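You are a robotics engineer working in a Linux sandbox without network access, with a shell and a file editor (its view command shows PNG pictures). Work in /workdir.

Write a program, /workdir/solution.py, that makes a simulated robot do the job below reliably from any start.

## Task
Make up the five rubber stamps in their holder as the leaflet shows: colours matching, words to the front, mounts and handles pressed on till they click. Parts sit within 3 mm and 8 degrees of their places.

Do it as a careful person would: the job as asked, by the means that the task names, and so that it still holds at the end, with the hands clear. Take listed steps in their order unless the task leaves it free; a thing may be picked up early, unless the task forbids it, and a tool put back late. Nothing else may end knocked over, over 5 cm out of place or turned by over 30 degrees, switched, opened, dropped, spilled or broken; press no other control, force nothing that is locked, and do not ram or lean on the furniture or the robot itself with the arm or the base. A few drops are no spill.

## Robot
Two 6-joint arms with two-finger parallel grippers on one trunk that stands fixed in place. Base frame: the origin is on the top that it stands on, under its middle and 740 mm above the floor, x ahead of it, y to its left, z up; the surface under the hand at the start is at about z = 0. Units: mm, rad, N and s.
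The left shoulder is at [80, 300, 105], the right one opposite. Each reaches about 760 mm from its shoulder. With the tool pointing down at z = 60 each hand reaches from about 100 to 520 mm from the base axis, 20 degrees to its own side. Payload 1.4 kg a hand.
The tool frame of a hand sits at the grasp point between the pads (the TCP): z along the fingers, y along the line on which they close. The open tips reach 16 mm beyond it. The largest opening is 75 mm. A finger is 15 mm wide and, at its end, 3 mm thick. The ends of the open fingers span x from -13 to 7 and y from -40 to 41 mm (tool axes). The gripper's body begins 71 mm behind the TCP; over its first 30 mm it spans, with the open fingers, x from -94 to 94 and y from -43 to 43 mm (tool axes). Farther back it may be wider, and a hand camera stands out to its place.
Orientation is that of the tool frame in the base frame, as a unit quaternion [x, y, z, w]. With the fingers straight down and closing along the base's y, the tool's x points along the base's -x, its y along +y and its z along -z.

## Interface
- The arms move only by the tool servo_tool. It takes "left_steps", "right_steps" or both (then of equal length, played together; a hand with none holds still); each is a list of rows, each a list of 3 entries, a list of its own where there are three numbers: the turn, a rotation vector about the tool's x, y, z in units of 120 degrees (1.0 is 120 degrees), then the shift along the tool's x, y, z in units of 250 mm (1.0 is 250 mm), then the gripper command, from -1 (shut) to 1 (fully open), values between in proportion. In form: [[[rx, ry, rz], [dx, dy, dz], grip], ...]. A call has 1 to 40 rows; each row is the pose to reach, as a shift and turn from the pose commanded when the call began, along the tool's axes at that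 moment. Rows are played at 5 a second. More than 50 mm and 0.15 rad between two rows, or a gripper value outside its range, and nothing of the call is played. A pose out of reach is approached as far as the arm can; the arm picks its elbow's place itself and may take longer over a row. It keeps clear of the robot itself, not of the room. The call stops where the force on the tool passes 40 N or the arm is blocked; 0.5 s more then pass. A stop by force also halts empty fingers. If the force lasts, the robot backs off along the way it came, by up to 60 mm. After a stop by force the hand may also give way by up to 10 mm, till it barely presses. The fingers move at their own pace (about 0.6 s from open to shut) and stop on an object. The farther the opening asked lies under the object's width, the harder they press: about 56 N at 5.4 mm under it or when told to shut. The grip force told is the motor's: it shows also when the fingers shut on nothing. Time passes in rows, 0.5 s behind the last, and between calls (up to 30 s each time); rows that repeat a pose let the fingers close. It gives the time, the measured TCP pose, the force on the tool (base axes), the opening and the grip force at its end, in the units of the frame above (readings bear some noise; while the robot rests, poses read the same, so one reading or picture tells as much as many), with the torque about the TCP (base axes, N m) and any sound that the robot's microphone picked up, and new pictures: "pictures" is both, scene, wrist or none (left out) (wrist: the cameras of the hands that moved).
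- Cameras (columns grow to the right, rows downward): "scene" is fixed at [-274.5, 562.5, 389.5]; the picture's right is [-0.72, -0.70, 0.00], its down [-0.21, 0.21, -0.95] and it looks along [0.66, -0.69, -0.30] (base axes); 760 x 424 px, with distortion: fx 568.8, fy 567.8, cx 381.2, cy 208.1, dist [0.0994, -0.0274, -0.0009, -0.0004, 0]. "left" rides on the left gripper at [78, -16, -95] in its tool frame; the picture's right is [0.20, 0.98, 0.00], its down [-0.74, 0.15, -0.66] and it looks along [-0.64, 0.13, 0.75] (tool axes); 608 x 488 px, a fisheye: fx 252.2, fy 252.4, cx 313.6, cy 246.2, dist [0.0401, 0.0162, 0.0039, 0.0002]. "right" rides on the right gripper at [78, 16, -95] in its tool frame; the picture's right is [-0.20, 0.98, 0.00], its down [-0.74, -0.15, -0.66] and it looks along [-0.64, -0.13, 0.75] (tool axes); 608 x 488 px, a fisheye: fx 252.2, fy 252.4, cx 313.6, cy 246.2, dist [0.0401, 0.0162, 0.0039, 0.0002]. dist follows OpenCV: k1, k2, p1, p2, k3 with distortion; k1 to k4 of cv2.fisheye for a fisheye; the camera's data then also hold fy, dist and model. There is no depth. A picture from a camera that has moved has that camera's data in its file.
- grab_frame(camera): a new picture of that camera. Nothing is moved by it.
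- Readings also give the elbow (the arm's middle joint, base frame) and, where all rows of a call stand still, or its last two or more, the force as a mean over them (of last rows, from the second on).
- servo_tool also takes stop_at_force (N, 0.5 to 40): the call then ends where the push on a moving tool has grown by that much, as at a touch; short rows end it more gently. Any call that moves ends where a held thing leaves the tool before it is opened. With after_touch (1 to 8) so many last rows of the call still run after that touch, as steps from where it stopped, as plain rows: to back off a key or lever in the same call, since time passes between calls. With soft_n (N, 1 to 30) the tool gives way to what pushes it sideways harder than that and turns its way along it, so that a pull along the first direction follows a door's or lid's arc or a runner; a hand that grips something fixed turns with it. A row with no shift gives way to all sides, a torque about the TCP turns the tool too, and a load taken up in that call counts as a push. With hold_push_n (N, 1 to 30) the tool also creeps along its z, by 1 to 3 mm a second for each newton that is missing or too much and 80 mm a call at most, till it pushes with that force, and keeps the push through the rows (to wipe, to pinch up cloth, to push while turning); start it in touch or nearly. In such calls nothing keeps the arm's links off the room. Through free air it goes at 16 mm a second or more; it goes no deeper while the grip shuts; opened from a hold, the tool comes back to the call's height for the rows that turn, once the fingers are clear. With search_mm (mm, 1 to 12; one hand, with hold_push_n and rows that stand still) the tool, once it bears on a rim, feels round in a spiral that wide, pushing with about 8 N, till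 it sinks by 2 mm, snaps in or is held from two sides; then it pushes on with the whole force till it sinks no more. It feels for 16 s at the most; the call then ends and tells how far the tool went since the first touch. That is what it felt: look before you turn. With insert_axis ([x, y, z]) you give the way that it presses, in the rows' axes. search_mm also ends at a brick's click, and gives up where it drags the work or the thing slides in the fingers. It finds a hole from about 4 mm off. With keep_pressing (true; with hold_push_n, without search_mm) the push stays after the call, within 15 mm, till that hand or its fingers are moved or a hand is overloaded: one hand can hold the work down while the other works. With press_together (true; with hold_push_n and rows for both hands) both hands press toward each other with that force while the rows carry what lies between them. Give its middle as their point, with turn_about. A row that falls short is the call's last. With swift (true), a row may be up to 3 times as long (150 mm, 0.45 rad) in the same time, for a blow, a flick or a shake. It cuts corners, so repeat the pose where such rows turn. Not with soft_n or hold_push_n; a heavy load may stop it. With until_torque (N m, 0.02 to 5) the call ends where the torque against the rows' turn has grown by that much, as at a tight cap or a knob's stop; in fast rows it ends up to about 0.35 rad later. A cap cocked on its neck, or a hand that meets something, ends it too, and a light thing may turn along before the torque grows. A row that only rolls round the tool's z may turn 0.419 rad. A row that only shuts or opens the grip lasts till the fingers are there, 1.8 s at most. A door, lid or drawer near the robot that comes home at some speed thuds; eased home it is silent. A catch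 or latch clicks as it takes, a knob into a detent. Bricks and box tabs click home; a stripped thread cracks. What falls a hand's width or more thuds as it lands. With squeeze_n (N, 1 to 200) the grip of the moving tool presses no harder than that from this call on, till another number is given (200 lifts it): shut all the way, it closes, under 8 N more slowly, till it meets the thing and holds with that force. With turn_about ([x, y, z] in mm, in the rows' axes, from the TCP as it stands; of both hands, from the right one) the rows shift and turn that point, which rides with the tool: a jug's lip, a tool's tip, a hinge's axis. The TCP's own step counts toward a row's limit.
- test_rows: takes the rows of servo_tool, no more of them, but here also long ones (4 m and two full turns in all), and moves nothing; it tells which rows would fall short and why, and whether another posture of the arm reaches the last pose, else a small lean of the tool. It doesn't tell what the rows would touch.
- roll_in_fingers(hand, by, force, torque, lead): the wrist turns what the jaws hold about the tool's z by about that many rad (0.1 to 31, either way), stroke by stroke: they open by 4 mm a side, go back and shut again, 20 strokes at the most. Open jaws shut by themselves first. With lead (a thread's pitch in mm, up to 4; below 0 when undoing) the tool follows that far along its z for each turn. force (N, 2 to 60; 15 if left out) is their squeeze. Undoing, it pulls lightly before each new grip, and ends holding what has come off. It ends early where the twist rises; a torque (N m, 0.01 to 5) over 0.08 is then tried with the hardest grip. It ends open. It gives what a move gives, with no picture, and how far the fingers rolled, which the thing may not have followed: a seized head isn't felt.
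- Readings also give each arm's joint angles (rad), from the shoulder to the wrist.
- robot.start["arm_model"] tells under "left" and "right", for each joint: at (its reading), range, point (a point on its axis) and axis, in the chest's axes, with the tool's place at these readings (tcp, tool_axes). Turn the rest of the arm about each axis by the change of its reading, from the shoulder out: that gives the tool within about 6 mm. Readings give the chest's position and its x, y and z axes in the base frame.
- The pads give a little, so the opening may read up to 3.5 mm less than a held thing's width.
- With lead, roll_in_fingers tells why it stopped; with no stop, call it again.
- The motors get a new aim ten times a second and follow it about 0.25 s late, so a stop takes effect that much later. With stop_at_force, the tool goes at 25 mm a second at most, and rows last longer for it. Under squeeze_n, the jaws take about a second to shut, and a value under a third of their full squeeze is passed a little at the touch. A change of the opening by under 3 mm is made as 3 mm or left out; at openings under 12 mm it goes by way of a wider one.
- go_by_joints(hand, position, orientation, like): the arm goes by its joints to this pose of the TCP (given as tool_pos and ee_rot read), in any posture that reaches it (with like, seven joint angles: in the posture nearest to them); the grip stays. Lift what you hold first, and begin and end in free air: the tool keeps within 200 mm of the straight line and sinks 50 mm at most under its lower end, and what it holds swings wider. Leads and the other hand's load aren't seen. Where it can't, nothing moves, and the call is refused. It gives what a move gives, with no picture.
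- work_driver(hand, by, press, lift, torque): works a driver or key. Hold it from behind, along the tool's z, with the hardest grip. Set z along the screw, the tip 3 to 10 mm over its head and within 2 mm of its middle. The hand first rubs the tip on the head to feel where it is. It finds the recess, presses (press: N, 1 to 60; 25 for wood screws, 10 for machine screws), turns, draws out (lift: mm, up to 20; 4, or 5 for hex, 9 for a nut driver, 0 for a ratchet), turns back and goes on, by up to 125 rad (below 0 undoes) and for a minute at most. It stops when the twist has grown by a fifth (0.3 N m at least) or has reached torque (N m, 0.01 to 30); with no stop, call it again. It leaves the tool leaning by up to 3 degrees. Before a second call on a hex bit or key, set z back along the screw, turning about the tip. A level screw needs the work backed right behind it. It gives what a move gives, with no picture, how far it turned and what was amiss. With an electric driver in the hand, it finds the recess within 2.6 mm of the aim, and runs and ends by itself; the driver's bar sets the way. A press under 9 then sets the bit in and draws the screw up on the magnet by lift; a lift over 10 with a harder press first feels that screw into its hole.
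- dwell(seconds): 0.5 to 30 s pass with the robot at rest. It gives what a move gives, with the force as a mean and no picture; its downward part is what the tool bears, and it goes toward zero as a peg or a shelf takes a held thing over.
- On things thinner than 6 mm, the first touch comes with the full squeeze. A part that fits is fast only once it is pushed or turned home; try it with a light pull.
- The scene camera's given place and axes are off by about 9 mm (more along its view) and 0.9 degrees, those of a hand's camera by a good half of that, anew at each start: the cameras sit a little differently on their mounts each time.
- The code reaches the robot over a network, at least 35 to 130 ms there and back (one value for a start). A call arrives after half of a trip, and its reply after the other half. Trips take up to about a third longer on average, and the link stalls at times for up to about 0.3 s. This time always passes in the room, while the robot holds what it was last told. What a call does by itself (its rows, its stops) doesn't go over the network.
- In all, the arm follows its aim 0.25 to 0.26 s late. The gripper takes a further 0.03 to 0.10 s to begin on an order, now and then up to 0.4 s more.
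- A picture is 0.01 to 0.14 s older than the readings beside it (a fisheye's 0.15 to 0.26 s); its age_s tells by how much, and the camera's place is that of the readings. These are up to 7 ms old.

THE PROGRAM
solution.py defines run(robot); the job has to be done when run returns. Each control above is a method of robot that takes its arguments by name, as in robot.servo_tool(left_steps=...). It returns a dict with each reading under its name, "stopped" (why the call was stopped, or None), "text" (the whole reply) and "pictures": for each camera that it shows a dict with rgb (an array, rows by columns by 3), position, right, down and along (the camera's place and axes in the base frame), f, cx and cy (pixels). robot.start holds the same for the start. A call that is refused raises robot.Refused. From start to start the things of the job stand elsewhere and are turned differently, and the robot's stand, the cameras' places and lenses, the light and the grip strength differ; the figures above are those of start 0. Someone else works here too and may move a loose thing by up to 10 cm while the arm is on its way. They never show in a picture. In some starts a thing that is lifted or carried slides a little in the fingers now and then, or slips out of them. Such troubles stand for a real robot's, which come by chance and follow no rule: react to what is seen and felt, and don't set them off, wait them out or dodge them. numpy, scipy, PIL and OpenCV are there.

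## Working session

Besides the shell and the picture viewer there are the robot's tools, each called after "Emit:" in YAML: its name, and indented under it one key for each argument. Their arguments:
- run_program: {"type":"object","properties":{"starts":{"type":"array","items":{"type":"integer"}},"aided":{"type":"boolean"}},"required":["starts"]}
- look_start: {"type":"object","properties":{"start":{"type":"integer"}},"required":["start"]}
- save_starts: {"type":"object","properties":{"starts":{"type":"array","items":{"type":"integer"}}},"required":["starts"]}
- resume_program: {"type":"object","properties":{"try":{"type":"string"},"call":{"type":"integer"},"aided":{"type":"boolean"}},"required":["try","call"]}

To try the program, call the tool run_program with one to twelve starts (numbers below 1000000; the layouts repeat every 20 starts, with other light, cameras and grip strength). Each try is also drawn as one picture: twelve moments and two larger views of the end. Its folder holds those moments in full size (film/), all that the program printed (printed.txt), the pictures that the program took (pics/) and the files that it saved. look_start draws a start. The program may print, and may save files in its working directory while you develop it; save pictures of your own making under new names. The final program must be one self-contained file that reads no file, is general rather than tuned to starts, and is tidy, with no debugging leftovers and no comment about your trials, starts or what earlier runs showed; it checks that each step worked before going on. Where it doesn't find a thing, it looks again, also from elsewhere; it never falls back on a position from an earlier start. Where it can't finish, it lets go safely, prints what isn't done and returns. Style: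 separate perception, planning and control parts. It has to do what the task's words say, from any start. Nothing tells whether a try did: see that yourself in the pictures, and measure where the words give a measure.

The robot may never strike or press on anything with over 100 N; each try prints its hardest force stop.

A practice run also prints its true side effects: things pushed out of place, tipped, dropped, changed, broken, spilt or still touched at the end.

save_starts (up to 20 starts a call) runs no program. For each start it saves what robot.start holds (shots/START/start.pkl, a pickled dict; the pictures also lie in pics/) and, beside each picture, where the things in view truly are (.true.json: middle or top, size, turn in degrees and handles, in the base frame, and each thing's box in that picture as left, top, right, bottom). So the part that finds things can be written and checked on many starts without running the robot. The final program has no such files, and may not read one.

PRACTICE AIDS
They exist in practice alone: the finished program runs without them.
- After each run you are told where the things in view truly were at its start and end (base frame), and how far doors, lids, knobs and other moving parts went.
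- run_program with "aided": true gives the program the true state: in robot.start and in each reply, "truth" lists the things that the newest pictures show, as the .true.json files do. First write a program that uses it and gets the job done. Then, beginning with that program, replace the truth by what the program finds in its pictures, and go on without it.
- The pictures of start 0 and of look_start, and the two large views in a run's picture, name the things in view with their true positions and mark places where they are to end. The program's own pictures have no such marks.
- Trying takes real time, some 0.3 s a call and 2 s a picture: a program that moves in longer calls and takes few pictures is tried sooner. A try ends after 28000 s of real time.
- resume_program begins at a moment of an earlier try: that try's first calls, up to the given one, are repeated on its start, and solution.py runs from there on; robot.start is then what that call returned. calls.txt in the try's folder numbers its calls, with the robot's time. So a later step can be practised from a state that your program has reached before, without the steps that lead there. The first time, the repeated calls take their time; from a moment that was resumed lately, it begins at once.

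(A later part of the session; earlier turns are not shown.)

```bash
cd /workdir; kill -- -$(cat /tmp/bash_jobs.1000/4d2bb58a6643/pid); cat src/g_planning.py; cat dev/t62.py
```

```text
# ======================================================================================
# Planning
# ======================================================================================

# Spheres round the links in their own frames, as x, y, z and radius.
LINK_SPHERES = {2: np.array([(0, 0, 0, 48), (55, 0, 55, 48), (120, 0, 60, 38), (180, 0, 60, 38)]),
                3: np.array([(5, 0, 5, 50), (35, 0, -45, 42), (72, 0, -70, 46)]), 4: np.array([(0, 0, 0, 52)])}
# What the robot keeps apart by itself, as capsules: the link that each rides on, its two ends and its radius.
# Link 6 is the tool and link 7 the table; the capsules of the right arm are given.
INNER_CAPSULES = np.array([
    (7, -3, 0, 0, 0, 0, 21, 46), (7, -10, 0, 50, -2, 0, 79, 26), (7, 11, 0, 61, -140, 0, 488, 10),
    (7, 67, -374, 37, 67, -221, 37, 29), (7, 67, 374, 37, 67, 221, 37, 29),
    (0, 18, 0, -5, 7, -5, -4, 41), (1, 4, -3, 32, -52, 0, 245, 34)], float)
OUTER_CAPSULES = np.array([
    (2, 58, 0, 60, 250, 0, 50, 42), (3, 85, -26, -62, 85, 13, -91, 20), (3, 5, 0, 5, 30, 0, -74, 32),
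    (6, -10, 12, -122, 76, 10, -110, 14), (6, 83, 20, -105, 90, 21, -114, 19), (6, -86, -57, -75, -86, 57, -65, 17),
    *[(6, x0, sign * y0, z0, x1, sign * y1, z1, radius) for sign in (-1, 1) for x0, y0, z0, x1, y1, z1, radius
      in ((4, 38, 10, 5, 60, -64, 11), (-7, 37, 6, -77, 58, -64, 13), (-6, 50, -63, -79, 50, -61, 22))]], float)
SELF_MARGIN = 7.0
FINGER_TIPS = np.array([(-7.3, 0, 16.6), (7.3, 0, 16.6)])
TIP_HEIGHT = 4.8
LEANS = (0, 7, 14, 22, 30, 37, 44, -10, -20, -30, -37, -44)
SEAT_DEPTH = {'die': POCKET_DEPTH, 'mount': DIE_PEG, 'handle': HANDLE_PEG}
PICK_RISE, HOVER = 14.0, 25.0
PICK_GAP, RELEASE_GAP = 14.0, 8.0
TRAVEL_FLOOR, TRAVEL_MARGIN = 18.0, 14.0
PRESS_FORCES = (18, 23, 27, 31)
STAGING_COST, RESTAGING_COST = 4.0, 25.0
ARM_COST = {'left': 1.5, 'right': 0.0}
PARKED = {'left': (5, 170, 195, 22), 'right': (-28, 220, 195, 22)}

# Grasps of a part: tool poses in the part's frame, the widths between the fingers, and how awkward they are.
Grasps = namedtuple('Grasps', 'hold width cost')
# A move of a part to a pose in the frame of `onto`, which is None for the table.
Transfer = namedtuple('Transfer', 'side hold width onto goal cost')


def other_side(side):
    return SIDES[side == SIDES[0]]


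def polar_pose(side, bearing, radius, height, lean):
    """The tool pointing down and leaning outward, at a bearing in degrees from the arm's base."""
    return (shift(*ARM_BASE[side][:2]) @ turn(Z, np.multiply(bearing, DEG)) @ shift(radius, 0, height)
            @ turn(Y, -np.multiply(lean, DEG)) @ DOWN)


def parked_joints(side):
    return inverse(side, polar_pose(side, *PARKED[side]))


def lean_cost(tool):
    return (np.arccos(np.clip(-tool[..., 2, 2], -1, 1)) / (20 * DEG)) ** 2


def approach(tool, rise):
    """The poses on the way to a tool pose: hovering, straight above it, and there."""
    above = moved(tool, Z * rise)
    return np.stack([above @ shift(z=-HOVER), above, tool])


def hand_spheres(side):
    """Spheres round a shut hand in the tool's frame, and how each moves along y as the fingers open."""
    finger = []
    for z in (14.5, 8, 0, -10, -22, -35, -48, -60, -72):
        back = np.interp(z, (-72, -40, 13.4), (-80, -53.5, -7.25))
        thickness = np.interp(z, (-55, -46, -12.2, 15), (25, 21.5, 7.5, 2.6))
        finger += [(7.3, 0, z, 0), (7.3, thickness, z, 0), (back / 2, thickness / 2 + 1.3, z, 0), (back, 1.3, z, 0)]
    camera_y = camera_mount(side)[1, 3]
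    body = [(x, y, -86, 15) for x in (-80, -55, -30, -8) for y in (-31, 0, 31)]
    body += [(84, camera_y, -104, 27), (50, camera_y, -108, 20), (15, 0, -112, 22), (-44, 0, -115, 36)]
    spheres = np.r_[finger, np.multiply(finger, (1, -1, 1, 1)), body]
    return spheres, np.repeat([0.5, -0.5, 0], (len(finger), len(finger), len(body)))


def place_capsules(side, capsules, frames):
    """Capsules as both ends and the radius, where the links have these frames."""
    links = np.stack([*frames, np.broadcast_to(np.eye(4), frames[0].shape)], -3)[..., capsules[:, 0].astype(int), :, :]
    ends = transform(links, capsules[:, 1:7].reshape(-1, 2, 3) * (1, 1 if side == 'right' else -1, 1))
    return ends[..., 0, :], ends[..., 1, :], capsules[:, 7]


def capsule_gap(these, those):
    """The least distance between two sets of capsules."""
    (a, b), (c, d) = (end[..., None, :] for end in these[:2]), (end[..., None, :, :] for end in those[:2])
    u, v, w = b - a, d - c, a - c
    uu, uv, vv, uw, vw = ((p * q).sum(-1) for p, q in ((u, u), (u, v), (v, v), (u, w), (v, w)))
    s = np.clip((uv * vw - vv * uw) / (uu * vv - uv ** 2 + 1e-6), 0, 1)
    t = np.clip((uv * s + vw) / (vv + 1e-6), 0, 1)
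    s = np.clip((uv * t - uw) / (uu + 1e-6), 0, 1)
    return (norm(w + u * s[..., None] - v * t[..., None], axis=-1) - these[2][:, None] - those[2]).min((-2, -1))


def self_gap(side, frames, outer=OUTER_CAPSULES):
    """How far the outer part of an arm is from its own inner part and from the robot's post."""
    return capsule_gap(place_capsules(side, outer, frames), place_capsules(side, INNER_CAPSULES, frames))


def corner_points(shape):
    steps = np.array(np.meshgrid((-1, 0, 1), (-1, 0, 1), (-1, 1))).reshape(3, -1).T
    return np.concatenate([transform(box, steps * half) for box, half in shape.boxes])


class Clearance:
    """How far one arm, with what it carries, stays from everything else; the other arm is taken as parked."""

    def __init__(self, world, side, leave_out=(), other_joints=None):
        self.world, self.side = world, side
        load = [thing for thing in world.things if thing.known and thing.parent == side and thing not in leave_out]
        self.boxes = world.boxes([*leave_out, *load])
        self.hand, self.opens = hand_spheres(side)
        self.outer = OUTER_CAPSULES
        for thing in load:
            points = transform(world.local_pose(thing), corner_points(thing.shape))
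            self.hand, self.opens = np.r_[self.hand, np.c_[points, 0 * points[:, 0]]], np.r_[self.opens, 0 * points[:, 0]]
            ends = transform(world.local_pose(thing), centre_of(thing.shape) + np.outer((-18, 18), Z if thing.kind == 'handle' else X))
            self.outer = np.r_[self.outer, [(6, *(ends * (1, 1 if side == 'right' else -1, 1)).ravel(), 28)]]
        other = other_side(side)
        frames = world.true_frames(other, parked_joints(other) if other_joints is None else other_joints)
        self.other_arm = place_capsules(other, np.r_[INNER_CAPSULES[-2:], OUTER_CAPSULES], frames)

    def at(self, joints, opening):
        """For each row of readings, the distances to things and to the robot itself, and the height of the lowest point.

        The robot keeps clear of itself by its readings, so that distance is reckoned both ways.
        """
        frames = self.world.true_frames(self.side, joints)
        hand = self.hand[:, :3] + Y * (self.opens * np.reshape(opening, (-1, 1)))[..., None]
        radii = np.concatenate([self.hand[:, 3]] + [spheres[:, 3] for spheres in LINK_SPHERES.values()])
        points = np.concatenate([transform(frames[6], hand)] + [transform(frames[i], s[:, :3]) for i, s in LINK_SPHERES.items()], 1)
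        own = [self_gap(self.side, link_frames(self.side, joints)) - SELF_MARGIN, self_gap(self.side, frames, self.outer),
               capsule_gap(place_capsules(self.side, self.outer, frames), self.other_arm) - SELF_MARGIN]
        own += [100 * norm((joints - barred) * (1, 1, 1, 0.5, 0.5, 0.2), axis=1) - 12 for barred in self.world.barred[self.side]]
        things = (self.near(points[:, radii == 0], points[:, radii > 0], radii) - radii).min(1)
        return things, np.min(own, axis=0), (points[..., 2] - radii).min(1)

    def near(self, fine, coarse, radii):
        """Distances to the boxes, leaving out those that are far from all the points."""
        distances = np.zeros((len(fine), len(radii)))
        for points, columns, reach in ((fine, radii == 0, 30), (coarse, radii > 0, 80)):
            low, high = points.min((0, 1)) - reach, points.max((0, 1)) + reach
            close = [(box, half) for box, half in self.boxes
                     if (np.abs(box[:3, 3] - (low + high) / 2) < np.abs(box[:3, :3]) @ half + (high - low) / 2).all()]
            distances[:, columns] = Boxes(close).distance(points)
        return distances


def knob_grasps(pose):
    """Grasps round the knob of a handle, as tool poses with their widths and costs."""
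    axis = pose[:3, 2]
    closings = turn(axis, np.arange(0, 360, 15) * DEG)[:, :3, :3] @ pose[:3, 0] if abs(axis[2]) > 0.9 else np.outer((-1, 1), np.cross(Z, axis))
    for closing, lean, (back, cost) in product(unit(closings), LEANS, ((7, 0), (12, 6))):
        tool = moved(pointing_down(closing) @ turn(Y, -lean * DEG) @ shift(z=-back), transform(pose, KNOB_MIDDLE))
        yield moved(tool, Z * max(TIP_HEIGHT - transform(tool, FINGER_TIPS)[:, 2].min(), 0)), KNOB_WIDTH, cost + 20 * closing[2] ** 2


def block_grasps(part, pose):
    """The same for a die or mount. The fingertips have to stay over the holder when a die is in its pocket."""
    (box, half), axes, upright = part.shape.boxes[0], pose[:3, :3].T, pose[2, 2] > 0.9
    for k, sign in product(np.flatnonzero(np.abs(axes[:, 2]) < 0.6), (-1, 1)):
        straight = pointing_down(sign * axes[k])
        long, tall = sorted({0, 1, 2} - {k}, key=lambda i: abs(axes[i, 2]))
        # Heights of the fingertips over the part's lower face, and their costs.
        levels = [(TIP_HEIGHT, 0), (half[tall] - 3, 1), (2 * half[tall] - 6, 4)] if half[tall] > 6 else [(POCKET_DEPTH + 0.7, 0), (4, 0)]
        for lean, offset, skew_by, (level, cost) in product(LEANS, (0, -0.35, 0.35, -0.7, 0.7), (0, -18, 18), levels):
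            if skew_by and (lean < 30 or not upright) or level < TIP_HEIGHT and upright and abs(lean) < 20:
                continue
            spot = transform(pose, box[:3, 3]) + axes[long] * offset * half[long]
            tool = moved(turn(Z, skew_by * DEG) @ straight @ turn(Y, -lean * DEG) @ shift(z=-11), spot)
            tool[2, 3] += spot[2] - half[tall] + level - transform(tool, FINGER_TIPS)[:, 2].min()
            yield tool, 2 * half[k], cost + 0.05 * level + (offset * half[long] / 7) ** 2 + 12 * bool(skew_by) + 20 * axes[k, 2] ** 2


def pointing_down(closing):
    along = unit(np.cross(closing, -Z))
    return make_pose(np.c_[along, closing, np.cross(along, closing)])


def grasps_of(part, pose):
    """The ways to take a part that has this pose, with the fingers coming from above."""
    tools, widths, costs = map(np.array, zip(*(knob_grasps(pose) if part.kind == 'handle' else block_grasps(part, pose))))
    return Grasps(inv(pose) @ tools, widths, costs - costs.min())


class Search:
    """Where to try next for an opening that may lie a little off where it is seen."""

    STEP, CAPTURE, SCATTER = 0.2, 0.75, 0.6
    SPOTS = np.moveaxis(np.mgrid[-22:23, -22:23], 0, -1) * STEP

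    def __init__(self, doubt):
        self.belief = (1 + (norm(self.SPOTS, axis=-1) / doubt) ** 2 / 4) ** -3

    def best(self):
        return self.SPOTS.reshape(-1, 2)[cv2.GaussianBlur(self.belief, (0, 0), self.SCATTER / self.STEP).argmax()]

    def rule_out(self, spot):
        self.belief *= 1 - 0.9 / (1 + (norm(self.SPOTS - spot, axis=-1) / self.CAPTURE) ** 6)


class Planner:
    """Chooses grasps, places and paths in the world as it is known."""

    def __init__(self, world):
        self.world = world
        self.holder = world.things[0]
        self.stagings = Counter()

    def seat_of(self, part):
        """What a part belongs on, and its pose there."""
        if part.kind == 'die':
            return self.holder, shift(POCKET_X[part.colour], 0, HOLDER_SIZE[2] - POCKET_DEPTH)
        kind, height = ('die', DIE_HEIGHT) if part.kind == 'mount' else ('mount', MOUNT_HEIGHT - HANDLE_PEG)
        return next(thing for thing in self.world.things if (thing.kind, thing.colour) == (kind, part.colour)), shift(z=height)

    def seat_goals(self, part):
        """The same, with every way that the part may be turned there."""
        onto, seat = self.seat_of(part)
        return onto, seat @ turn(Z, np.arange(0, 360, 15 if part.kind == 'handle' else 360) * DEG)

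    # ---- how well an arm gets to a pose ----

    def reach_cost(self, side, tool, rise):
        """The cost of nearing the joints' limits and of leaning, which weighs more at a seat."""
        if len(tool) > 1 and tool.size > 1e5:
            return np.concatenate([self.reach_cost(side, some, rise) for some in np.array_split(tool, 2)])
        room = joint_room(self.world.joints_for(side, approach(tool, rise))).min(0)
        cost = (np.maximum(0.25 - room, 0) / 0.09) ** 2 + lean_cost(tool) * (1 if rise == PICK_RISE else 3)
        return np.where(room > 0.04, cost, np.inf)

    def crowding_cost(self, clearance, tool, rise, opening):
        """For tool poses in reach, the cost of coming close to things on the way there."""
        cost = np.zeros(len(tool))
        for poses, width in zip(approach(tool, rise), (MAX_OPENING, opening, opening)):
            *gaps, height = clearance.at(self.world.joints_for(clearance.side, poses), np.minimum(width, MAX_OPENING))
            gap = np.minimum(*gaps)
            cost = np.maximum(cost, np.where((gap > 2) & (height > 3), (np.maximum(8 - gap, 0) / 2.5) ** 2, np.inf))
        return cost

    def pick_costs(self, side, part, pose, grasps):
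        tools = pose @ grasps.hold
        cost = grasps.cost + self.reach_cost(side, tools, PICK_RISE)
        ok = np.isfinite(cost)
        if ok.any():
            cost[ok] += self.crowding_cost(Clearance(self.world, side, [part]), tools[ok], PICK_RISE, grasps.width[ok] + PICK_GAP)
        return cost

    def place_cost(self, clearance, part, onto, goal, hold, width):
        """The cost of putting a part down with one grasp."""
        tool, rise = (self.world.pose(onto) @ goal @ hold)[None], self.rise(part, onto)
        cost = self.reach_cost(clearance.side, tool, rise)[0]
        if np.isfinite(cost):
            lift = 0 if onto is None else 8
            cost += self.crowding_cost(clearance, moved(tool, Z * lift), rise - lift, width + RELEASE_GAP)[0]
            tips = transform(goal @ hold, FINGER_TIPS)[:, 2].min() - goal[2, 3]
            if onto is self.holder and tips < POCKET_DEPTH or onto in self.world.things[3:] and not self.can_press(clearance.side, tool[0]):
                return np.inf
        return cost

    def can_press(self, side, tool):
        """Whether the arm may be aimed as far beyond a tool pose as the hardest press asks."""
        joints = self.world.joints_for(side, tool)
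        joints = joints + PRESS_FORCES[-1] * give_under_load(link_frames(side, joints), tool[:3, 3])
        return joint_room(joints) > 0.02 and self_gap(side, link_frames(side, joints)) > SELF_MARGIN

    @staticmethod
    def rise(part, onto):
        return PICK_RISE if onto is None else SEAT_DEPTH[part.kind] + 10

    # ---- moving a part ----

    def cheapest(self, part, grasps, costs, onto, goals, goal_costs):
        """The best pair of a grasp and a goal; `costs` holds those of the grasps for each arm."""
        best = None
        for side, cost in costs.items():
            own, cost = select(grasps, np.isfinite(cost)), cost[np.isfinite(cost)]
            own, cost = select(own, np.argsort(cost)[:300]), np.sort(cost)[:300]
            if not len(cost) or not len(goals):
                continue
            clearance, base = Clearance(self.world, side, [part]), cost + goal_costs[:, None]
            total = base + self.reach_cost(side, (self.world.pose(onto) @ goals)[:, None] @ own.hold, self.rise(part, onto))
            for _ in range(200):
                i, k = np.unravel_index(total.argmin(), total.shape)
                if total[i, k] >= (best.cost if best else np.inf):
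                    break
                total[i, k] = np.inf
                full = base[i, k] + self.place_cost(clearance, part, onto, goals[i], own.hold[k], own.width[k])
                if full < (best.cost if best else np.inf):
                    best = Transfer(side, own.hold[k], own.width[k], onto, goals[i], full)
        return best

    def to_seat(self, part, grasps, costs):
        onto, goals = self.seat_goals(part)
        return self.cheapest(part, grasps, {side: cost + grasps.cost for side, cost in costs.items()}, onto, goals, np.zeros(len(goals)))

    def free_places(self, part):
        """Level poses on bare table, within the outline of the arms' bases and the things on it, and their costs."""
        others = [thing for thing in self.world.things if thing.known and thing is not part]
        corners = [self.world.pose(thing)[:2, 3] for thing in others] + [base[:2] for base in ARM_BASE.values()]
        spots = np.array([(x, y, 0.0) for x in range(130, 480, 28) for y in range(-560, 300, 28)])
        room = Boxes(self.world.boxes([part])).distance(spots + 10 * Z)
        keep = (Delaunay(corners).find_simplex(spots[:, :2]) >= 0) & (room > 48)
        costs = (np.maximum(80 - room, 0) / 20) ** 2 + sum(norm(spots - self.world.middle(thing), axis=1) for thing in (part, self.holder)) / 400
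        best = np.flatnonzero(keep)[np.argsort(costs[keep])[:60]]
        places = make_pose(position=spots[best])[:, None] @ turn(Z, np.arange(0, 360, 30) * DEG)
        return places.reshape(-1, 4, 4), np.repeat(costs[best], 12) + STAGING_COST

    def to_table(self, part, grasps, costs):
        """The best place to set a part down so that it can be taken to its seat from there."""
        (places, cost), here = self.free_places(part), self.world.pose(part)
        if not len(places):
            return None
        usual, *others = resting_poses(part.kind, part.colour)
        rolls = turn(Z, np.arange(0, 360, 30 if part.kind == 'handle' and here[2, 2] < -0.9 else 360) * DEG)
        best = self.cheapest(part, grasps, costs, None, ((places @ usual)[:, None] @ rolls).reshape(-1, 4, 4),
                             np.repeat(cost + self.onward_costs(part, places @ usual), len(rolls)))
        # Failing that, it is turned part of the way, or at least brought to where there is room to turn it.
        for rest in () if best else others:
            detour = 60 * (1 - rest[2, 2]) + 100 * (rest[2, :3] @ here[2, :3] > 0.9) + rest[2, 3]
            turned = self.cheapest(part, grasps, costs, None, places @ rest, cost + detour + self.turning_costs(places))
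            best = min(filter(None, (best, turned)), key=lambda transfer: transfer.cost, default=None)
        return best

    @staticmethod
    def turning_costs(places):
        """A hand can lean farthest at a middling distance from its arm's base."""
        return np.min([((norm(places[:, :2, 3] - base[:2], axis=1) - 400) / 40) ** 2 for base in ARM_BASE.values()], axis=0)

    def out_of_hand(self, part, width):
        """A place to leave the part in the hand: in a resting pose if that can be, else as it hangs."""
        hold, (places, cost) = inv(self.world.local_pose(part)), self.free_places(part)
        grasps, costs = Grasps(hold[None], np.array([width]), np.zeros(1)), {part.parent: np.zeros(1)}
        points = np.r_[corner_points(part.shape), transform(hold, FINGER_TIPS + 1.5 * Z)]
        for pose in (*resting_poses(part.kind, part.colour), self.world.pose(part)):
            pose = moved(pose, -transform(pose, centre_of(part.shape)))
            goals = places @ moved(pose, -Z * transform(pose, points)[:, 2].min())
            best = self.cheapest(part, grasps, costs, None, goals, cost)
            if best:
                return best.goal
        return None

    def onward_costs(self, part, poses):
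        """Roughly what it will cost to take a part from each of these poses to its seat."""
        grasps = grasps_of(part, resting_poses(part.kind, part.colour)[0])
        onto, goals = self.seat_goals(part)
        costs = np.full(len(poses), 60.0)
        for side in SIDES:
            tools = (self.world.pose(onto) @ goals)[:, None] @ grasps.hold
            there = 2 * grasps.cost + self.reach_cost(side, tools, self.rise(part, onto)).min(0) + ARM_COST[side]
            best = np.argsort(there)[:16]
            costs = np.minimum(costs, (there[best] + self.reach_cost(side, poses[:, None] @ grasps.hold[best], PICK_RISE)).min(1))
        return costs

    def transfer(self, part):
        """The next move for a part that lies somewhere: to its seat, or to a better place first."""
        pose = self.world.pose(part)
        grasps = grasps_of(part, pose)
        costs = {side: self.pick_costs(side, part, pose, grasps) + ARM_COST[side] for side in SIDES}
        direct = self.to_seat(part, grasps, costs)
        reluctance = RESTAGING_COST * self.stagings[part]
        if direct and direct.cost < STAGING_COST + 2 + reluctance:
            return direct
        staged = self.to_table(part, grasps, costs)
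        return staged if staged and not (direct and direct.cost < staged.cost + reluctance) else direct

    def in_place(self, part):
        """The best grasp to press on a part where it is, or None."""
        pose = self.world.pose(part)
        grasps = grasps_of(part, pose)
        costs = {side: self.pick_costs(side, part, pose, grasps) + 2 * (grasps.cost + lean_cost(pose @ grasps.hold)) for side in SIDES}
        options = (Transfer(side, grasps.hold[i], grasps.width[i], None, None, cost[i] + ARM_COST[side])
                   for side, cost in costs.items() for i in np.flatnonzero(np.isfinite(cost)))
        return next((grasp for grasp in sorted(options, key=lambda grasp: grasp.cost) if self.can_press(grasp.side, pose @ grasp.hold)), None)

    # ---- moving an empty hand ----

    def viewpoint(self, spot, leave_out, tried):
        """An arm and a tool pose for a close, open look at a spot, away from the eyes already tried."""
        blockers, options = Boxes(self.world.boxes(leave_out)), []
        around = spot + np.array([(0, 0, 0), (18, 0, 0), (-18, 0, 0), (0, 18, 0), (0, -18, 0)])
        for side in SIDES:
            bearing = np.arctan2(*(spot - ARM_BASE[side])[1::-1])
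            swing, lean, distance = (grid.ravel() for grid in np.meshgrid((0, -35, 35, -70, 70), (0, 14, 28, 40), (175, 215, 270, 340)))
            turns = turn(Z, bearing + swing * DEG) @ turn(Y, -lean * DEG) @ DOWN
            eyes = spot - distance[:, None] * (turns[:, :3, :3] @ unit(np.array([-0.36, 0, 0.93])))
            tools = make_pose(position=eyes) @ turns @ shift(*-camera_mount(side)[:3, 3])
            joints = self.world.joints_for(side, tools)
            ok = (joint_room(joints) > 0.08) & (joints[:, 2] > 0.68)
            if ok.any():
                gap, own_gap, height = Clearance(self.world, side).at(joints[ok], MAX_OPENING)
                ok[ok] = (gap > 18) & (own_gap > 12) & (height > 40)
            for i in np.flatnonzero(ok):
                cost = distance[i] + 1.5 * lean[i] + 0.3 * abs(swing[i]) + 20 * (side == 'left') + 300 * blockers.hide(eyes[i], around).mean()
                options.append((cost + sum(max(0, 300 - 2.5 * norm(eyes[i] - eye)) for eye in tried), side, tools[i]))
        return min(options, key=lambda option: option[0])[1:] if options else None

    def route(self, side, goal, opening):
        """Readings of the joints that lead to the goal by straight moves with room to spare, or None."""
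        ends = np.array([self.world.joints[side], goal])
        raised = []
        for joints in (*ends, ends.mean(0)):
            tool, outward = self.world.true_frames(side, joints)[-1], turn(Z, joints[0])[:3, 0]
            for rise, inward, lean in product((15, 35, 60, 95), (0, 45), (0, 15)):
                turned = turn(np.cross(outward, Z), lean * DEG) @ tool
                raised.append(make_pose(turned[:3, :3], tool[:3, 3] + Z * rise - outward * inward))
        bearing, radius, height = (grid.ravel() for grid in np.meshgrid(np.arange(-140, 141, 20), (200, 310), (130, 190)))
        ring = inverse(side, polar_pose(side, bearing, radius, height, 20))
        ring[:, 5] = ends[:, 5].mean()
        vias = np.r_[self.world.joints_for(side, np.array(raised)), ring]
        vias = vias[joint_room(vias) > 0.05]
        clearance = Clearance(self.world, side, (), self.world.joints[other_side(side)])

        def spare(joints):
            gap, own_gap, lowest = clearance.at(joints, opening)
            return np.min([gap, own_gap + TRAVEL_MARGIN - 3, lowest - TRAVEL_FLOOR], axis=0)

        def is_clear(start, end):
            joints = np.linspace(start, end, int(np.abs(end - start).sum() / 0.035) + 2)
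            away = cdist(forward(side, joints)[:, :3, 3], places[:2])
            return (spare(joints) > np.minimum((at_ends - 1 + 0.1 * away).min(1), TRAVEL_MARGIN)).all()

        nodes = np.r_[ends, vias[spare(vias) > TRAVEL_MARGIN]]
        places, at_ends = forward(side, nodes)[:, :3, 3], spare(ends)
        lengths, checked = cdist(places, places) + 40 * cdist(nodes, nodes) + 30, set()
        while True:
            before = dijkstra(lengths, indices=1, return_predecessors=True)[1]
            if before[0] < 0:
                return None
            path = [0]
            while path[-1] != 1:
                path.append(before[path[-1]])
            for a, b in zip(path, path[1:]):
                if (a, b) not in checked and not is_clear(nodes[a], nodes[b]):
                    lengths[a, b] = lengths[b, a] = np.inf
                    break
                checked.add((a, b))
            else:
                return nodes[path[1:]]


from tplan import *
import resource
s=int(sys.argv[1]);rng=np.random.default_rng(s);c=spread(1,1)
for name in sys.argv[2:]:
  for k,rest in enumerate(resting_poses(*name.split()[::-1])):
    w,T=truth_world(s);pl=Planner(w);t=T[name];t0=time.time()
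    for o in w.things[3:]:
        if o is t: break
        w.put(o,*pl.seat_of(o),c)
    while True:
        p=transform(w.pose(T['holder']),[rng.uniform(-200,200),rng.uniform(-130,130),0])
        if Boxes(w.boxes([t])).distance(p[None]+Z*8)[0]>32: break
    w.put(t,None,shift(*p)@turn(Z,rng.uniform(0,6.3))@rest,c);o=''
    for n in range(6):
        tf=pl.transfer(t)
        if tf is None: o+='NOPLAN';break
        P=w.pose(t)@tf.hold;G=w.pose(tf.onto)@tf.goal@tf.hold;w.put(t,tf.onto,tf.goal if tf.onto else settled(t,tf.goal,resting_poses(t.kind,t.colour)),c);pl.stagings[t]+=tf.onto is None
        o+='%s%.0f(%.0f/%.0f)%s '%(tf.side[0].upper(),tf.cost,lean(P),lean(G),'' if tf.onto else 'z%.0f'%tf.goal[2,2])
        if tf.onto: break
    print(s,name,k,p[:2].round(),o,'%.0fs'%(time.time()-t0),resource.getrusage(0).ru_maxrss//1000,flush=True)
```

```bash
cd /workdir; cat src/f_perception.py
```

```text
# ======================================================================================
# Perception: finding and following the things
# ======================================================================================

Sighting = namedtuple('Sighting', 'picture pose score')
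NO_BOXES = Boxes([])
# The share of a thing's edges that has to be found; in deep shadow fewer of them show.
MATCH_SHARE, DIM_SHARE = 0.6, 0.45
# How a thing may have moved on the table, and between the fingers.
NUDGE = spread((0.4, 0.4, 0), (0, 0, 0.15))
SHOVE = spread((5, 5, 0), (0, 0, 2))
GRIP_PLAY = spread((0.4, 1.5, 0.4), (1.5, 0.5, 2.0))
CREEP = spread(0.07, 0.15)
SLIDE = spread((3.5, 0.7, 3.5), (1.5, 7, 1.5))
POCKET_SHIFT = spread((0.6, 0.6, 0), (0, 0, 0.6))
TUMBLE = spread(3.5, 7)


def make_things():
    things = [Thing('holder', None, holder_shape()), Thing('rack', None, rack_shape()), Thing('leaflet', None, leaflet_shape())]
    for kind, make_shape in (('die', die_shape), ('mount', mount_shape), ('handle', HandleShape)):
        things += [Thing(kind, colour, make_shape(colour)) for colour in COLOURS]
    return things


class Perception:
    """Brings the world up to date with the pictures."""

    def __init__(self, world):
        self.world = world
        self.holder, self.rack, self.leaflet = world.things[:3]
        self.parts = world.things[3:]
        self.finger_fits = dict.fromkeys(SIDES, 0)

    def take(self, side, data, opening):
        """Make a picture ready; the first ones of a camera also show how it sits on its hand."""
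        picture = Picture(data)
        picture.side, picture.joints = side, inverse(side, picture.read_pose @ inv(camera_mount(side)))
        self.world.set_joints(side, picture.joints)
        if self.finger_fits[side] < 10 and opening > 70:
            self.finger_fits[side] += self.fit_fingers(picture, finger_shape(opening))
        picture.mask_fingers(self.world.mount(side), opening)
        picture.relate_to_table(self.camera(picture), Boxes(self.world.boxes()))
        return picture

    def camera(self, picture):
        self.world.set_joints(picture.side, picture.joints)
        return self.world.camera_frame(picture.side).pose

    def predictor(self, picture, of):
        self.world.set_joints(picture.side, picture.joints)
        return lambda: self.world.frame(of).seen_from(self.world.camera_frame(picture.side))

    def blockers(self, picture, thing):
        to_camera = inv(self.camera(picture))
        return Boxes([(to_camera @ pose, half) for pose, half in self.world.boxes([thing])])

    def fit_fingers(self, picture, shape):
        predict = self.predictor(picture, picture.side)
        frame = predict()
        pose, covariance = frame.pose, self.world.uncertainty(frame)
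        if not self.finger_fits[picture.side]:
            pose = search_pose(picture, shape, pose, 1.5 * covariance, NO_BOXES, picture.usable, 2000)
        fit = fit_edges(picture, shape, pose, (frame.pose, covariance), NO_BOXES)
        return bool(fit and fit.matched > 0.75 * fit.seen and self.world.correct(predict, fit.pose, fit.rows, fit.values, 30))

    # ---- things whose place is known ----

    def follow(self, picture, thing, share=MATCH_SHARE):
        """Refine a known thing. Above zero if it is there, below if it is not, zero if that can't be told."""
        predict = self.predictor(picture, thing)
        frame, blockers = predict(), self.blockers(picture, thing)
        covariance = self.world.uncertainty(frame)
        if len(visible_edges(picture, thing.shape, frame.pose, blockers)[1]) < max(12, len(thing.shape.edges) // 12):
            return 0.0
        blur = np.sqrt(np.trace(covariance[:3, :3]) + 400 * np.trace(covariance[3:, 3:])) * picture.focal[0] / norm(frame.pose[:3, 3])
        starts = [frame.pose]
        if blur > 2.5:
            starts.append(search_pose(picture, thing.shape, frame.pose, 1.5 * covariance, blockers, picture.usable,
                                      int(np.clip(60 * blur, 200, 1200))))
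        fits = [fit_edges(picture, thing.shape, start, (frame.pose, covariance), blockers, (3, 2, 2)) for start in starts]
        fit = max(filter(None, fits), key=lambda fit: fit.matched - MATCH_SHARE * fit.seen, default=None)
        picture.fits[thing] = fit
        if not fit:
            return 0.0
        support = fit.matched - share * fit.seen
        if support > 0 and self.world.correct(predict, fit.pose, fit.rows, fit.values, 30):
            return support
        return min(support, -1.0)

    def follow_all(self, picture, first=(), leave_out=()):
        """Follow everything near the camera; the big things come first, as they fix the arm best."""
        eye = self.camera(picture)[:3, 3]
        near = [thing for thing in self.world.things if thing.known and thing not in (*first, *leave_out)
                and norm(self.world.pose(thing)[:3, 3] - eye) < (350 if thing in self.parts else 650)]
        seen = {}
        for thing in [*first, *near]:
            seen[thing] = self.follow(picture, thing)
            if seen[thing] < 0 and thing in first:
                seen[thing] = self.follow_loosely(picture, thing, SHOVE * (thing.parent is None))
            if seen[thing] < 0 and thing in first and thing.sure:
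                seen[thing] = self.follow(picture, thing, DIM_SHARE)
        return seen

    def follow_loosely(self, picture, thing, freedom):
        """Follow a thing that may have moved by so much along its parent's axes, with less trust in the arm."""
        before = self.world.save()
        self.world.unsettle(thing, freedom)
        self.world.loosen((picture.side, 'play'), 9 * World.ARM_ERRORS['play'])
        support = self.follow(picture, thing)
        if support <= 0:
            self.world.restore(before)
        return support

    def follow_held(self, picture, part, creep):
        """Follow a part in the fingers. It counts as having slid only if that suits the picture far better."""
        before = self.world.save()
        self.world.unsettle(part, creep)
        firm, unslid = self.follow(picture, part), self.world.save()
        self.world.restore(before)
        self.world.unsettle(part, SLIDE)
        slid = self.follow(picture, part)
        if slid > 0 and (firm <= 0 or firm < slid / 2 - 2):
            return slid
        self.world.restore(unslid)
        return firm if firm >= 0 else self.follow(picture, part, DIM_SHARE)

    def centre_in_hand(self, part, hold):
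        """The fingers bring what they shut on to their middle and square to their pads."""
        middle = KNOB_MIDDLE if part.kind == 'handle' else part.shape.boxes[0][0][:3, 3]
        now = self.world.local_pose(part) @ shift(*middle)
        across = inv(hold)[1, :3] if part.kind == 'handle' else np.eye(3)[np.abs(now[1, :3]).argmax()]
        across = now[:3, :3] @ across * np.sign(now[1, :3] @ across)
        square = make_pose(from_twist(np.r_[0, 0, 0, np.cross(across, Y)])[:3, :3] @ now[:3, :3], now[:3, 3] * (1, 0, 1))
        rows = np.diag([0, 1 / 0.7, 0, 1 / DEG, 0, 1 / DEG]) @ np.kron(np.eye(2), square[:3, :3])
        self.world.correct(lambda: self.world.frame(part).then(shift(*middle)).seen_from(self.world.frame(part.parent)),
                           square, rows, np.zeros(6))

    def lettering(self, picture, thing):
        """For an upright die or mount: above zero if its word is seen at its front, below if at its back."""
        pose = self.world.pose(thing)
        if thing.kind not in ('die', 'mount') or pose[2, 2] < 0.9:
            return 0.0
        return float(np.clip(word_side(picture, thing, inv(self.camera(picture)) @ pose), -2, 2))

    def is_seated(self, picture, part, seat):
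        """Whether a part is seen in its seat, level and with its word to the front."""
        seen = self.follow_all(picture, [self.holder, part])
        offset = inv(seat) @ self.world.local_pose(part)
        if seen[part] <= 0 or norm(offset[:3, 3]) > 2.5 or offset[2, 2] < np.cos(4 * DEG) or self.lettering(picture, part) < -0.2:
            return False
        level = seat @ turn(Z, heading(offset))
        rows = np.diag([1 / 0.6, 1 / 0.6, 1 / 0.3, 2 / DEG, 2 / DEG, 0])
        return self.world.correct(lambda: self.world.frame(part).seen_from(self.world.frame(part.parent)), level, rows, np.zeros(6))

    def confirm(self, thing, picture):
        """Make sure of a loose thing in a close picture, searching round its last place if need be."""
        seen = self.follow_all(picture, [self.holder] if thing is self.holder else [self.holder, thing])
        if not (thing.sure and seen[thing] > 0 and self.lettering(picture, thing) > -0.2):
            if thing.parent is self.rack and seen[thing] <= 0:
                self.find(self.rack, [picture], self.world.middle(self.rack), 140)
                seen[thing] = self.follow(picture, thing)
            thing.sure = ((thing.parent is self.rack and seen[thing] > 0)
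                          or self.find(thing, [picture], self.world.middle(thing), 160, thing.tumbled) > 0)
        return thing.sure

    def colours_agree(self, picture, thing, pose=None):
        """How well the picture has a thing's colours where it should be, from -1 to 1."""
        pose = inv(self.camera(picture)) @ (self.world.pose(thing) if pose is None else pose)
        patches = thing.shape.surface(inv(pose)[:3, 3])
        mask = ~self.blockers(picture, thing).hide(np.zeros(3), transform(pose, patches.point))
        if not mask.any():
            return 0.0
        return float(colour_score(picture, select(patches, mask), pose[None], picture.unclaimed)[0] * mask.mean())

    def keep_best(self, attempts, pictures, thing):
        """Of several ways to place a thing, keep the one that all pictures bear out best; returns how well, or zero."""
        before, outcomes = self.world.save(), []
        for attempt in attempts:
            attempt()
            support = sum(self.follow(picture, thing) for picture in pictures)
            support += sum(10 * self.colours_agree(picture, thing) + 3 * self.lettering(picture, thing) for picture in pictures)
            outcomes.append((support, self.world.save()))
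            self.world.restore(before)
        support, after = max(outcomes, key=lambda outcome: outcome[0], default=(0, before))
        thing.outcomes = [round(o[0]) for o in outcomes]
        if support < 3:
            return 0.0
        self.world.restore(after)
        return support

    # ---- things that have to be found ----

    def claim_known(self, picture, except_for=()):
        to_camera = inv(self.camera(picture))
        picture.unclaimed = picture.usable.copy()
        for thing in self.world.things:
            if thing.known and thing is not self.leaflet and thing not in except_for:
                picture.claim(thing.shape, to_camera @ self.world.pose(thing))

    def likely_spots(self, picture, thing, around, radius):
        """Spots on the table where the picture has a blot of the thing's colours and size, and how clear each is."""
        camera, small = self.camera(picture), thing in self.parts
        step, window = (4, 5) if small else (12, 3)
        offsets = np.arange(-radius - 40, radius + 40, step)
        spots = np.dstack(np.meshgrid(around[0] + offsets, around[1] + offsets, 12.0))
        pixels = picture.project(transform(inv(camera), spots))
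        colours, unclaimed = sample(picture.colour, pixels), sample(picture.unclaimed, pixels)
        blot = likeness(colours, thing) * unclaimed
        strength = cv2.blur(blot, (window, window))
        if small:
            strength -= cv2.blur(blot, (25, 25))
        bare = cv2.blur(np.maximum(evidence(colours, 0), 0) * unclaimed, (21, 21))
        keep = (strength > 0.25) & (bare > 0.1) & (norm(spots[..., :2] - around[:2], axis=-1) < radius)
        keep &= norm(spots - camera[:3, 3], axis=-1) < 700
        if small:
            keep &= strength >= cv2.dilate(strength, np.ones((7, 7))) - 0.25
            keep &= np.min([norm(spots - base, axis=-1) for base in ARM_BASE.values()], axis=0) < 700
            keep[1::2] = keep[:, 1::2] = False
        spots, strength = spots[keep], strength[keep]
        if self.leaflet.known:
            stand = Boxes([(self.world.pose(self.leaflet) @ box, half) for box, half in self.leaflet.shape.boxes])
            strength = strength * ~stand.hide(camera[:3, 3], spots)
        order = np.argsort(-strength)[:120 if small else 400]
        order = order[strength[order] > 0]
        return spots[order] * (1, 1, 0), strength[order]

    def sight(self, picture, thing, around, radius, resting):
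        """The best matches for a thing that lies in one of the resting poses within a radius of a spot."""
        spots, strength = self.likely_spots(picture, thing, around, radius)
        if not len(spots):
            return []
        headings = turn(Z, np.arange(0, 360, 20 if thing in self.parts else 6) * DEG)
        poses = (make_pose(position=spots)[:, None, None] @ headings[:, None] @ np.array(resting)).reshape(-1, 4, 4)
        patches = select(thing.shape.patches, slice(None, None, 1 + len(thing.shape.patches.point) // 80))
        to_camera = inv(self.camera(picture))
        scores = np.concatenate([colour_score(picture, patches, to_camera @ some, picture.unclaimed)
                                 for some in np.array_split(poses, 1 + len(poses) // 2000)])
        scores += 0.5 * np.repeat(strength - strength.max(), len(poses) // len(spots)) * (thing in self.parts)
        sightings, centres = [], transform(poses, centre_of(thing.shape)[None])[:, 0]
        floor = max(0.05, scores.max() - 0.3)
        while len(sightings) < 3 + len(resting) and scores.max() > floor:
            best = scores.argmax()
            twins = poses[best] @ turn(Z, np.arange(0, 360, {'die': 90, 'rack': 180}.get(thing.kind, 360)) * DEG)
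            guesses = twins[:2] if thing.kind == 'die' and poses[best][2, 2] > 0.9 else twins[:1]
            sightings.append(max((self.examine(picture, thing, guess) for guess in guesses), key=lambda sighting: sighting.score))
            alike = (poses[:, None, :3, :3] * twins[:, :3, :3]).sum((2, 3)).max(1) > 1 + 2 * np.cos(50 * DEG)
            scores[alike & (norm(centres - centres[best], axis=1) < (25 if thing in self.parts else 50))] = -1
        return sightings

    def examine(self, picture, thing, pose):
        """Fit a thing near a guessed pose, leaving the world as it is."""
        camera, blockers = self.camera(picture), self.blockers(picture, thing)
        guess = Frame(pose, np.zeros((6, len(self.world.state)))).seen_from(self.world.camera_frame(picture.side))
        freedom = spread((6, 6, 0.3), (0.2, 0.2, 10 if thing in self.parts else 3))
        covariance = self.world.uncertainty(guess) + in_own_axes(pose, freedom)
        found = search_pose(picture, thing.shape, guess.pose, covariance, blockers, picture.unclaimed, 200 if thing in self.parts else 700)
        fit = fit_edges(picture, thing.shape, found, (guess.pose, 4 * covariance), blockers, (3, 3, 2, 2))
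        if fit:
            found = fit.pose
        word = word_side(picture, thing, found) if thing.kind == 'die' and pose[2, 2] > 0.9 else 0
        if word < 0:
            found = found @ turn(Z, np.pi)
        score = (fit.matched / (fit.seen + 8) if fit else 0) + 0.1 * min(abs(word), 2)
        return Sighting(picture, camera @ found, self.colours_agree(picture, thing, camera @ found) + score)

    def adopt(self, thing, sighting, resting):
        """Enter a sighted thing into the world, lying on the table."""
        picture, seen = sighting.picture, inv(self.camera(sighting.picture)) @ sighting.pose
        if thing is self.rack and thing.known and self.world.pose(thing)[:3, 0] @ sighting.pose[:3, 0] < 0:
            sighting, seen = sighting._replace(pose=sighting.pose @ turn(Z, np.pi)), seen @ turn(Z, np.pi)
        self.world.put(thing, None, settled(thing, sighting.pose, resting), ON_TABLE)
        self.world.unsettle(thing, spread((0, 0, 0.4), (0.5, 0.5, 0)) * (thing.kind == 'handle'))
        predict = self.predictor(picture, thing)
        frame = predict()
        fit = fit_edges(picture, thing.shape, seen, (frame.pose, self.world.uncertainty(frame)), self.blockers(picture, thing), (3, 2, 2))
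        if not (fit and fit.matched > MATCH_SHARE * fit.seen and self.world.correct(predict, fit.pose, fit.rows, fit.values, 30)):
            self.world.put(thing, None, thing.anchor, ON_TABLE / 25)

    def find(self, thing, pictures, around=WORK_CENTRE, radius=650, any_way_up=False):
        """Search the pictures for a thing that lies on the table. Returns how well it was seen, or zero."""
        resting = resting_poses(thing.kind, thing.colour)[:None if any_way_up else 1]
        for picture in pictures:
            self.claim_known(picture, self.world.with_riders(thing))
        sightings = [sighting for picture in pictures for sighting in self.sight(picture, thing, around, radius, resting)
                     if sighting.score > 0.5 and not self.is_taken(thing, sighting.pose)]
        if thing not in self.parts:
            sightings = [sighting._replace(score=sighting.score + sum(self.colours_agree(picture, thing, sighting.pose)
                                                                      for picture in pictures) / 2) for sighting in sightings]
        sightings.sort(key=lambda sighting: -sighting.score)
        attempts = [partial(self.adopt, thing, sighting, resting) for sighting in sightings[:4 if thing in self.parts else 7]]
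        return self.keep_best(attempts + [lambda: None] * thing.known, pictures, thing)

    def likely_centres(self, part, pictures, around):
        """Points near a spot, just over the table or a known thing, that have the part's colours in all the pictures."""
        offsets = np.arange(-200, 201, 5.0)
        points = np.stack(np.meshgrid(around[0] + offsets, around[1] + offsets, np.arange(6, 90, 6.0)), -1).reshape(-1, 3)
        strength = np.zeros(len(points))
        for picture in pictures:
            blot = likeness(picture.colour, part) * picture.unclaimed
            blot = cv2.GaussianBlur(blot, (0, 0), 6) - cv2.GaussianBlur(blot, (0, 0), 40)
            strength += sample(blot, picture.project(transform(inv(self.camera(picture)), points)))
        points, centres = points[np.argsort(-strength)[:1500]], []
        room = np.minimum(Boxes(self.world.boxes([part])).distance(points), points[:, 2])
        for point in points[(room > 2) & (room < 40)]:
            gaps = norm(np.reshape(centres, (-1, 3)) - point, axis=1)
            if len(centres) < 24 and (gaps > 6.5).all() and (gaps < 40).sum() < 9:
                centres.append(point)
        return np.reshape(centres, (-1, 3))

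    def likely_tumbles(self, part, pictures, centres):
        """The poses round these centres, any way up, in which the part best covers its colours in all the pictures."""
        views = [(picture, inv(self.camera(picture))) for picture in pictures]
        patches = select(part.shape.patches, slice(None, None, 1 + len(part.shape.patches.point) // 90))
        to_origin, round_part = shift(*-centre_of(part.shape)), part.kind == 'handle'
        marks = 20 * (Z[None] if round_part else np.eye(3))

        def rate(poses):
            return np.concatenate([sum(colour_areas(picture, patches, to_camera @ some @ to_origin, picture.unclaimed)[1]
                                       for picture, to_camera in views) for some in np.array_split(poses, 1 + len(poses) // 2000)])

        def best_unlike(poses, count, apart):
            scores, points, chosen = rate(poses), transform(poses, marks), []
            while len(chosen) < count and np.isfinite(scores).any():
                chosen.append(scores.argmax())
                scores[norm(points - points[chosen[-1]], axis=-1).max(1) < apart] = -np.inf
            return poses[chosen]

        bearing, tilt, roll = (grid.ravel() * DEG for grid in np.meshgrid(
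            np.arange(0, 360, 20), np.arange(0, 181, 22.5), 0 if round_part else np.arange(0, 360, 30)))
        turns = turn(Z, bearing) @ turn(Y, tilt) @ turn(Z, roll)
        poses = best_unlike((make_pose(position=centres)[:, None] @ turns).reshape(-1, 4, 4), 40, 12)
        random, steps = np.random.default_rng(0), np.r_[3, 3, 3, np.array([9, 9, 9 * (not round_part)]) * DEG]
        for size in (1.0, 0.7, 0.5, 0.3):
            variants = poses[:, None] @ from_twist(np.r_[np.zeros((1, 6)), random.normal(size=(49, 6)) * steps * size])
            poses = variants[np.arange(len(poses)), rate(variants.reshape(-1, 4, 4)).reshape(len(poses), -1).argmax(1)]
        return best_unlike(poses, 12, 7) @ to_origin

    def find_fallen(self, part, pictures, around):
        """Search close pictures for a part that may lie anyhow, also on or against other things."""
        for picture in pictures:
            self.claim_known(picture, [part])
        centres = self.likely_centres(part, pictures, around)
        poses = list(self.likely_tumbles(part, pictures, centres)) if len(centres) else []
        poses += [pose @ turn(Z, np.pi) for pose in poses[:4] if part.kind != 'handle']

        def attempt(pose):
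            self.world.put(part, None, pose, TUMBLE)
            return any(self.follow(picture, part) > 0 for picture in pictures[::-1])

        return self.keep_best([partial(attempt, pose) for pose in poses], pictures, part)

    def is_taken(self, thing, pose):
        """Whether something else is known to be there."""
        return Boxes(self.world.boxes(self.world.with_riders(thing))).distance(transform(pose, centre_of(thing.shape)[None]))[0] < 4

    def find_leaflet(self, pictures):
        """Search the table for the leaflet's print, which faces the robot."""
        bearing, distance, across = np.meshgrid(np.arange(-60, 81, 4) * DEG, np.arange(200, 800, 11.0), np.arange(-600, 501, 30.0))
        poses = (turn(Z, bearing) @ shift(distance, across) @ turn(Z, -np.pi / 2)).reshape(-1, 4, 4)
        poses = poses[norm(poses[:, :3, 3] - WORK_CENTRE, axis=1) < 480]
        views = [(picture, inv(self.camera(picture))) for picture in pictures]
        scores = np.concatenate([sum(leaflet_score(picture, to_camera @ some, 2) for picture, to_camera in views)
                                 for some in np.array_split(poses, 20)])
        poses, random = poses[np.argsort(-scores)[:30]], np.random.default_rng(0)
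        for size in (1.0, 0.5, 0.2):
            poses = (poses[:, None] @ from_twist(random.normal(size=(30, 6)) * (15, 5, 0, 0, 0, 2 * DEG) * size)).reshape(-1, 4, 4)
            scores = sum(leaflet_score(picture, to_camera @ poses, 7) for picture, to_camera in views)
            poses = poses[np.argsort(-scores)[:15]]
        self.leaflet_score = scores.max()
        if scores.max() > 0.6:
            self.world.put(self.leaflet, None, poses[0], spread((5, 4, 0.3), (0.7, 0.1, 1)))

    def find_handles_in_rack(self, pictures):
        """Tell which handle stands in which hole of the rack."""
        holes = shift(RACK_PITCH * np.arange(-2, 3), 0, RACK_SIZE[2] - HANDLE_PEG)
        slides = shift(np.arange(-16, 17, 4.0))[:, None]
        poses = (self.world.pose(self.rack) @ slides @ holes).reshape(-1, 4, 4)
        free = [thing for thing in self.parts if thing.kind == 'handle' and not thing.known]
        scores = np.array([[colour_score(picture, thing.shape.patches, inv(self.camera(picture)) @ poses, picture.usable)
                            for picture in pictures] for thing in free]).reshape(len(free), len(pictures), len(slides), len(holes))
        scores = np.sort(scores, axis=1)[:, -2:].mean(1)
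        slide = scores.max(2, initial=0).sum(0).argmax()
        self.world.put(self.rack, None, self.world.pose(self.rack) @ slides[slide, 0], ON_TABLE / 100)
        for thing, own in zip(free, scores[:, slide]):
            thing.rack_scores = own
            if own.max() > 0.35 and own.max() >= scores[:, slide, own.argmax()].max():
                self.world.put(thing, self.rack, holes[own.argmax()], spread((0.6, 0.6, 0.2), (0.7, 0.7, 0.1)))
                thing.sure = True

    def survey(self, pictures):
        """Find whatever is not yet known in pictures from all over the table."""
        by_side = {side: [picture for picture in pictures if picture.side == side] for side in SIDES}
        if not self.holder.known and self.find(self.holder, by_side['right']):
            self.keep_best([partial(self.follow, picture, self.holder) for picture in by_side['left']], by_side['left'], self.holder)
            self.holder.sure = True
        if not self.holder.known:
            return
        if not self.leaflet.known:
            self.find_leaflet(by_side['right'])
        for picture in pictures:
            picture.relate_to_table(self.camera(picture), Boxes(self.world.boxes()))
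        if not self.rack.known:
            for handle in self.parts:
                if handle.parent is self.rack:
                    self.world.forget(handle)
            if self.find(self.rack, by_side['right']):
                self.find_handles_in_rack(by_side['right'])
        for picture in pictures:
            self.follow_all(picture)
        for part in self.parts:
            if part.kind == 'mount' and not part.known:
                self.find(part, pictures, any_way_up=part.tumbled)
        for colour in COLOURS:
            self.find_alike([part for part in self.parts if part.colour == colour and part.kind != 'mount' and not part.known], pictures)

    def find_alike(self, parts, pictures):
        """Find parts of one colour, which may be taken for each other, in the order that suits the pictures best."""
        before, outcomes = self.world.save(), []
        for order in permutations(parts):
            self.world.restore(before)
            outcomes.append((sum(self.find(part, pictures, any_way_up=part.tumbled) for part in order), self.world.save()))
        self.world.restore(max(outcomes, key=lambda outcome: outcome[0])[1])


def settled(thing, pose, resting):
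    """The resting pose on the table that is nearest to a pose."""
    rest = max(resting, key=lambda rest: rest[2, 2] * pose[2, 2] + (thing.kind != 'handle') * rest[2, :2] @ pose[2, :2])
    middle = centre_of(thing.shape)
    if thing.kind == 'handle':
        angle = np.arctan2(pose[1, 2], pose[0, 2])
    else:
        angle = heading(pose @ inv(rest))
    level = turn(Z, angle) @ rest
    return moved(level, (transform(pose, middle) - transform(level, middle)) * (1, 1, 0))
```

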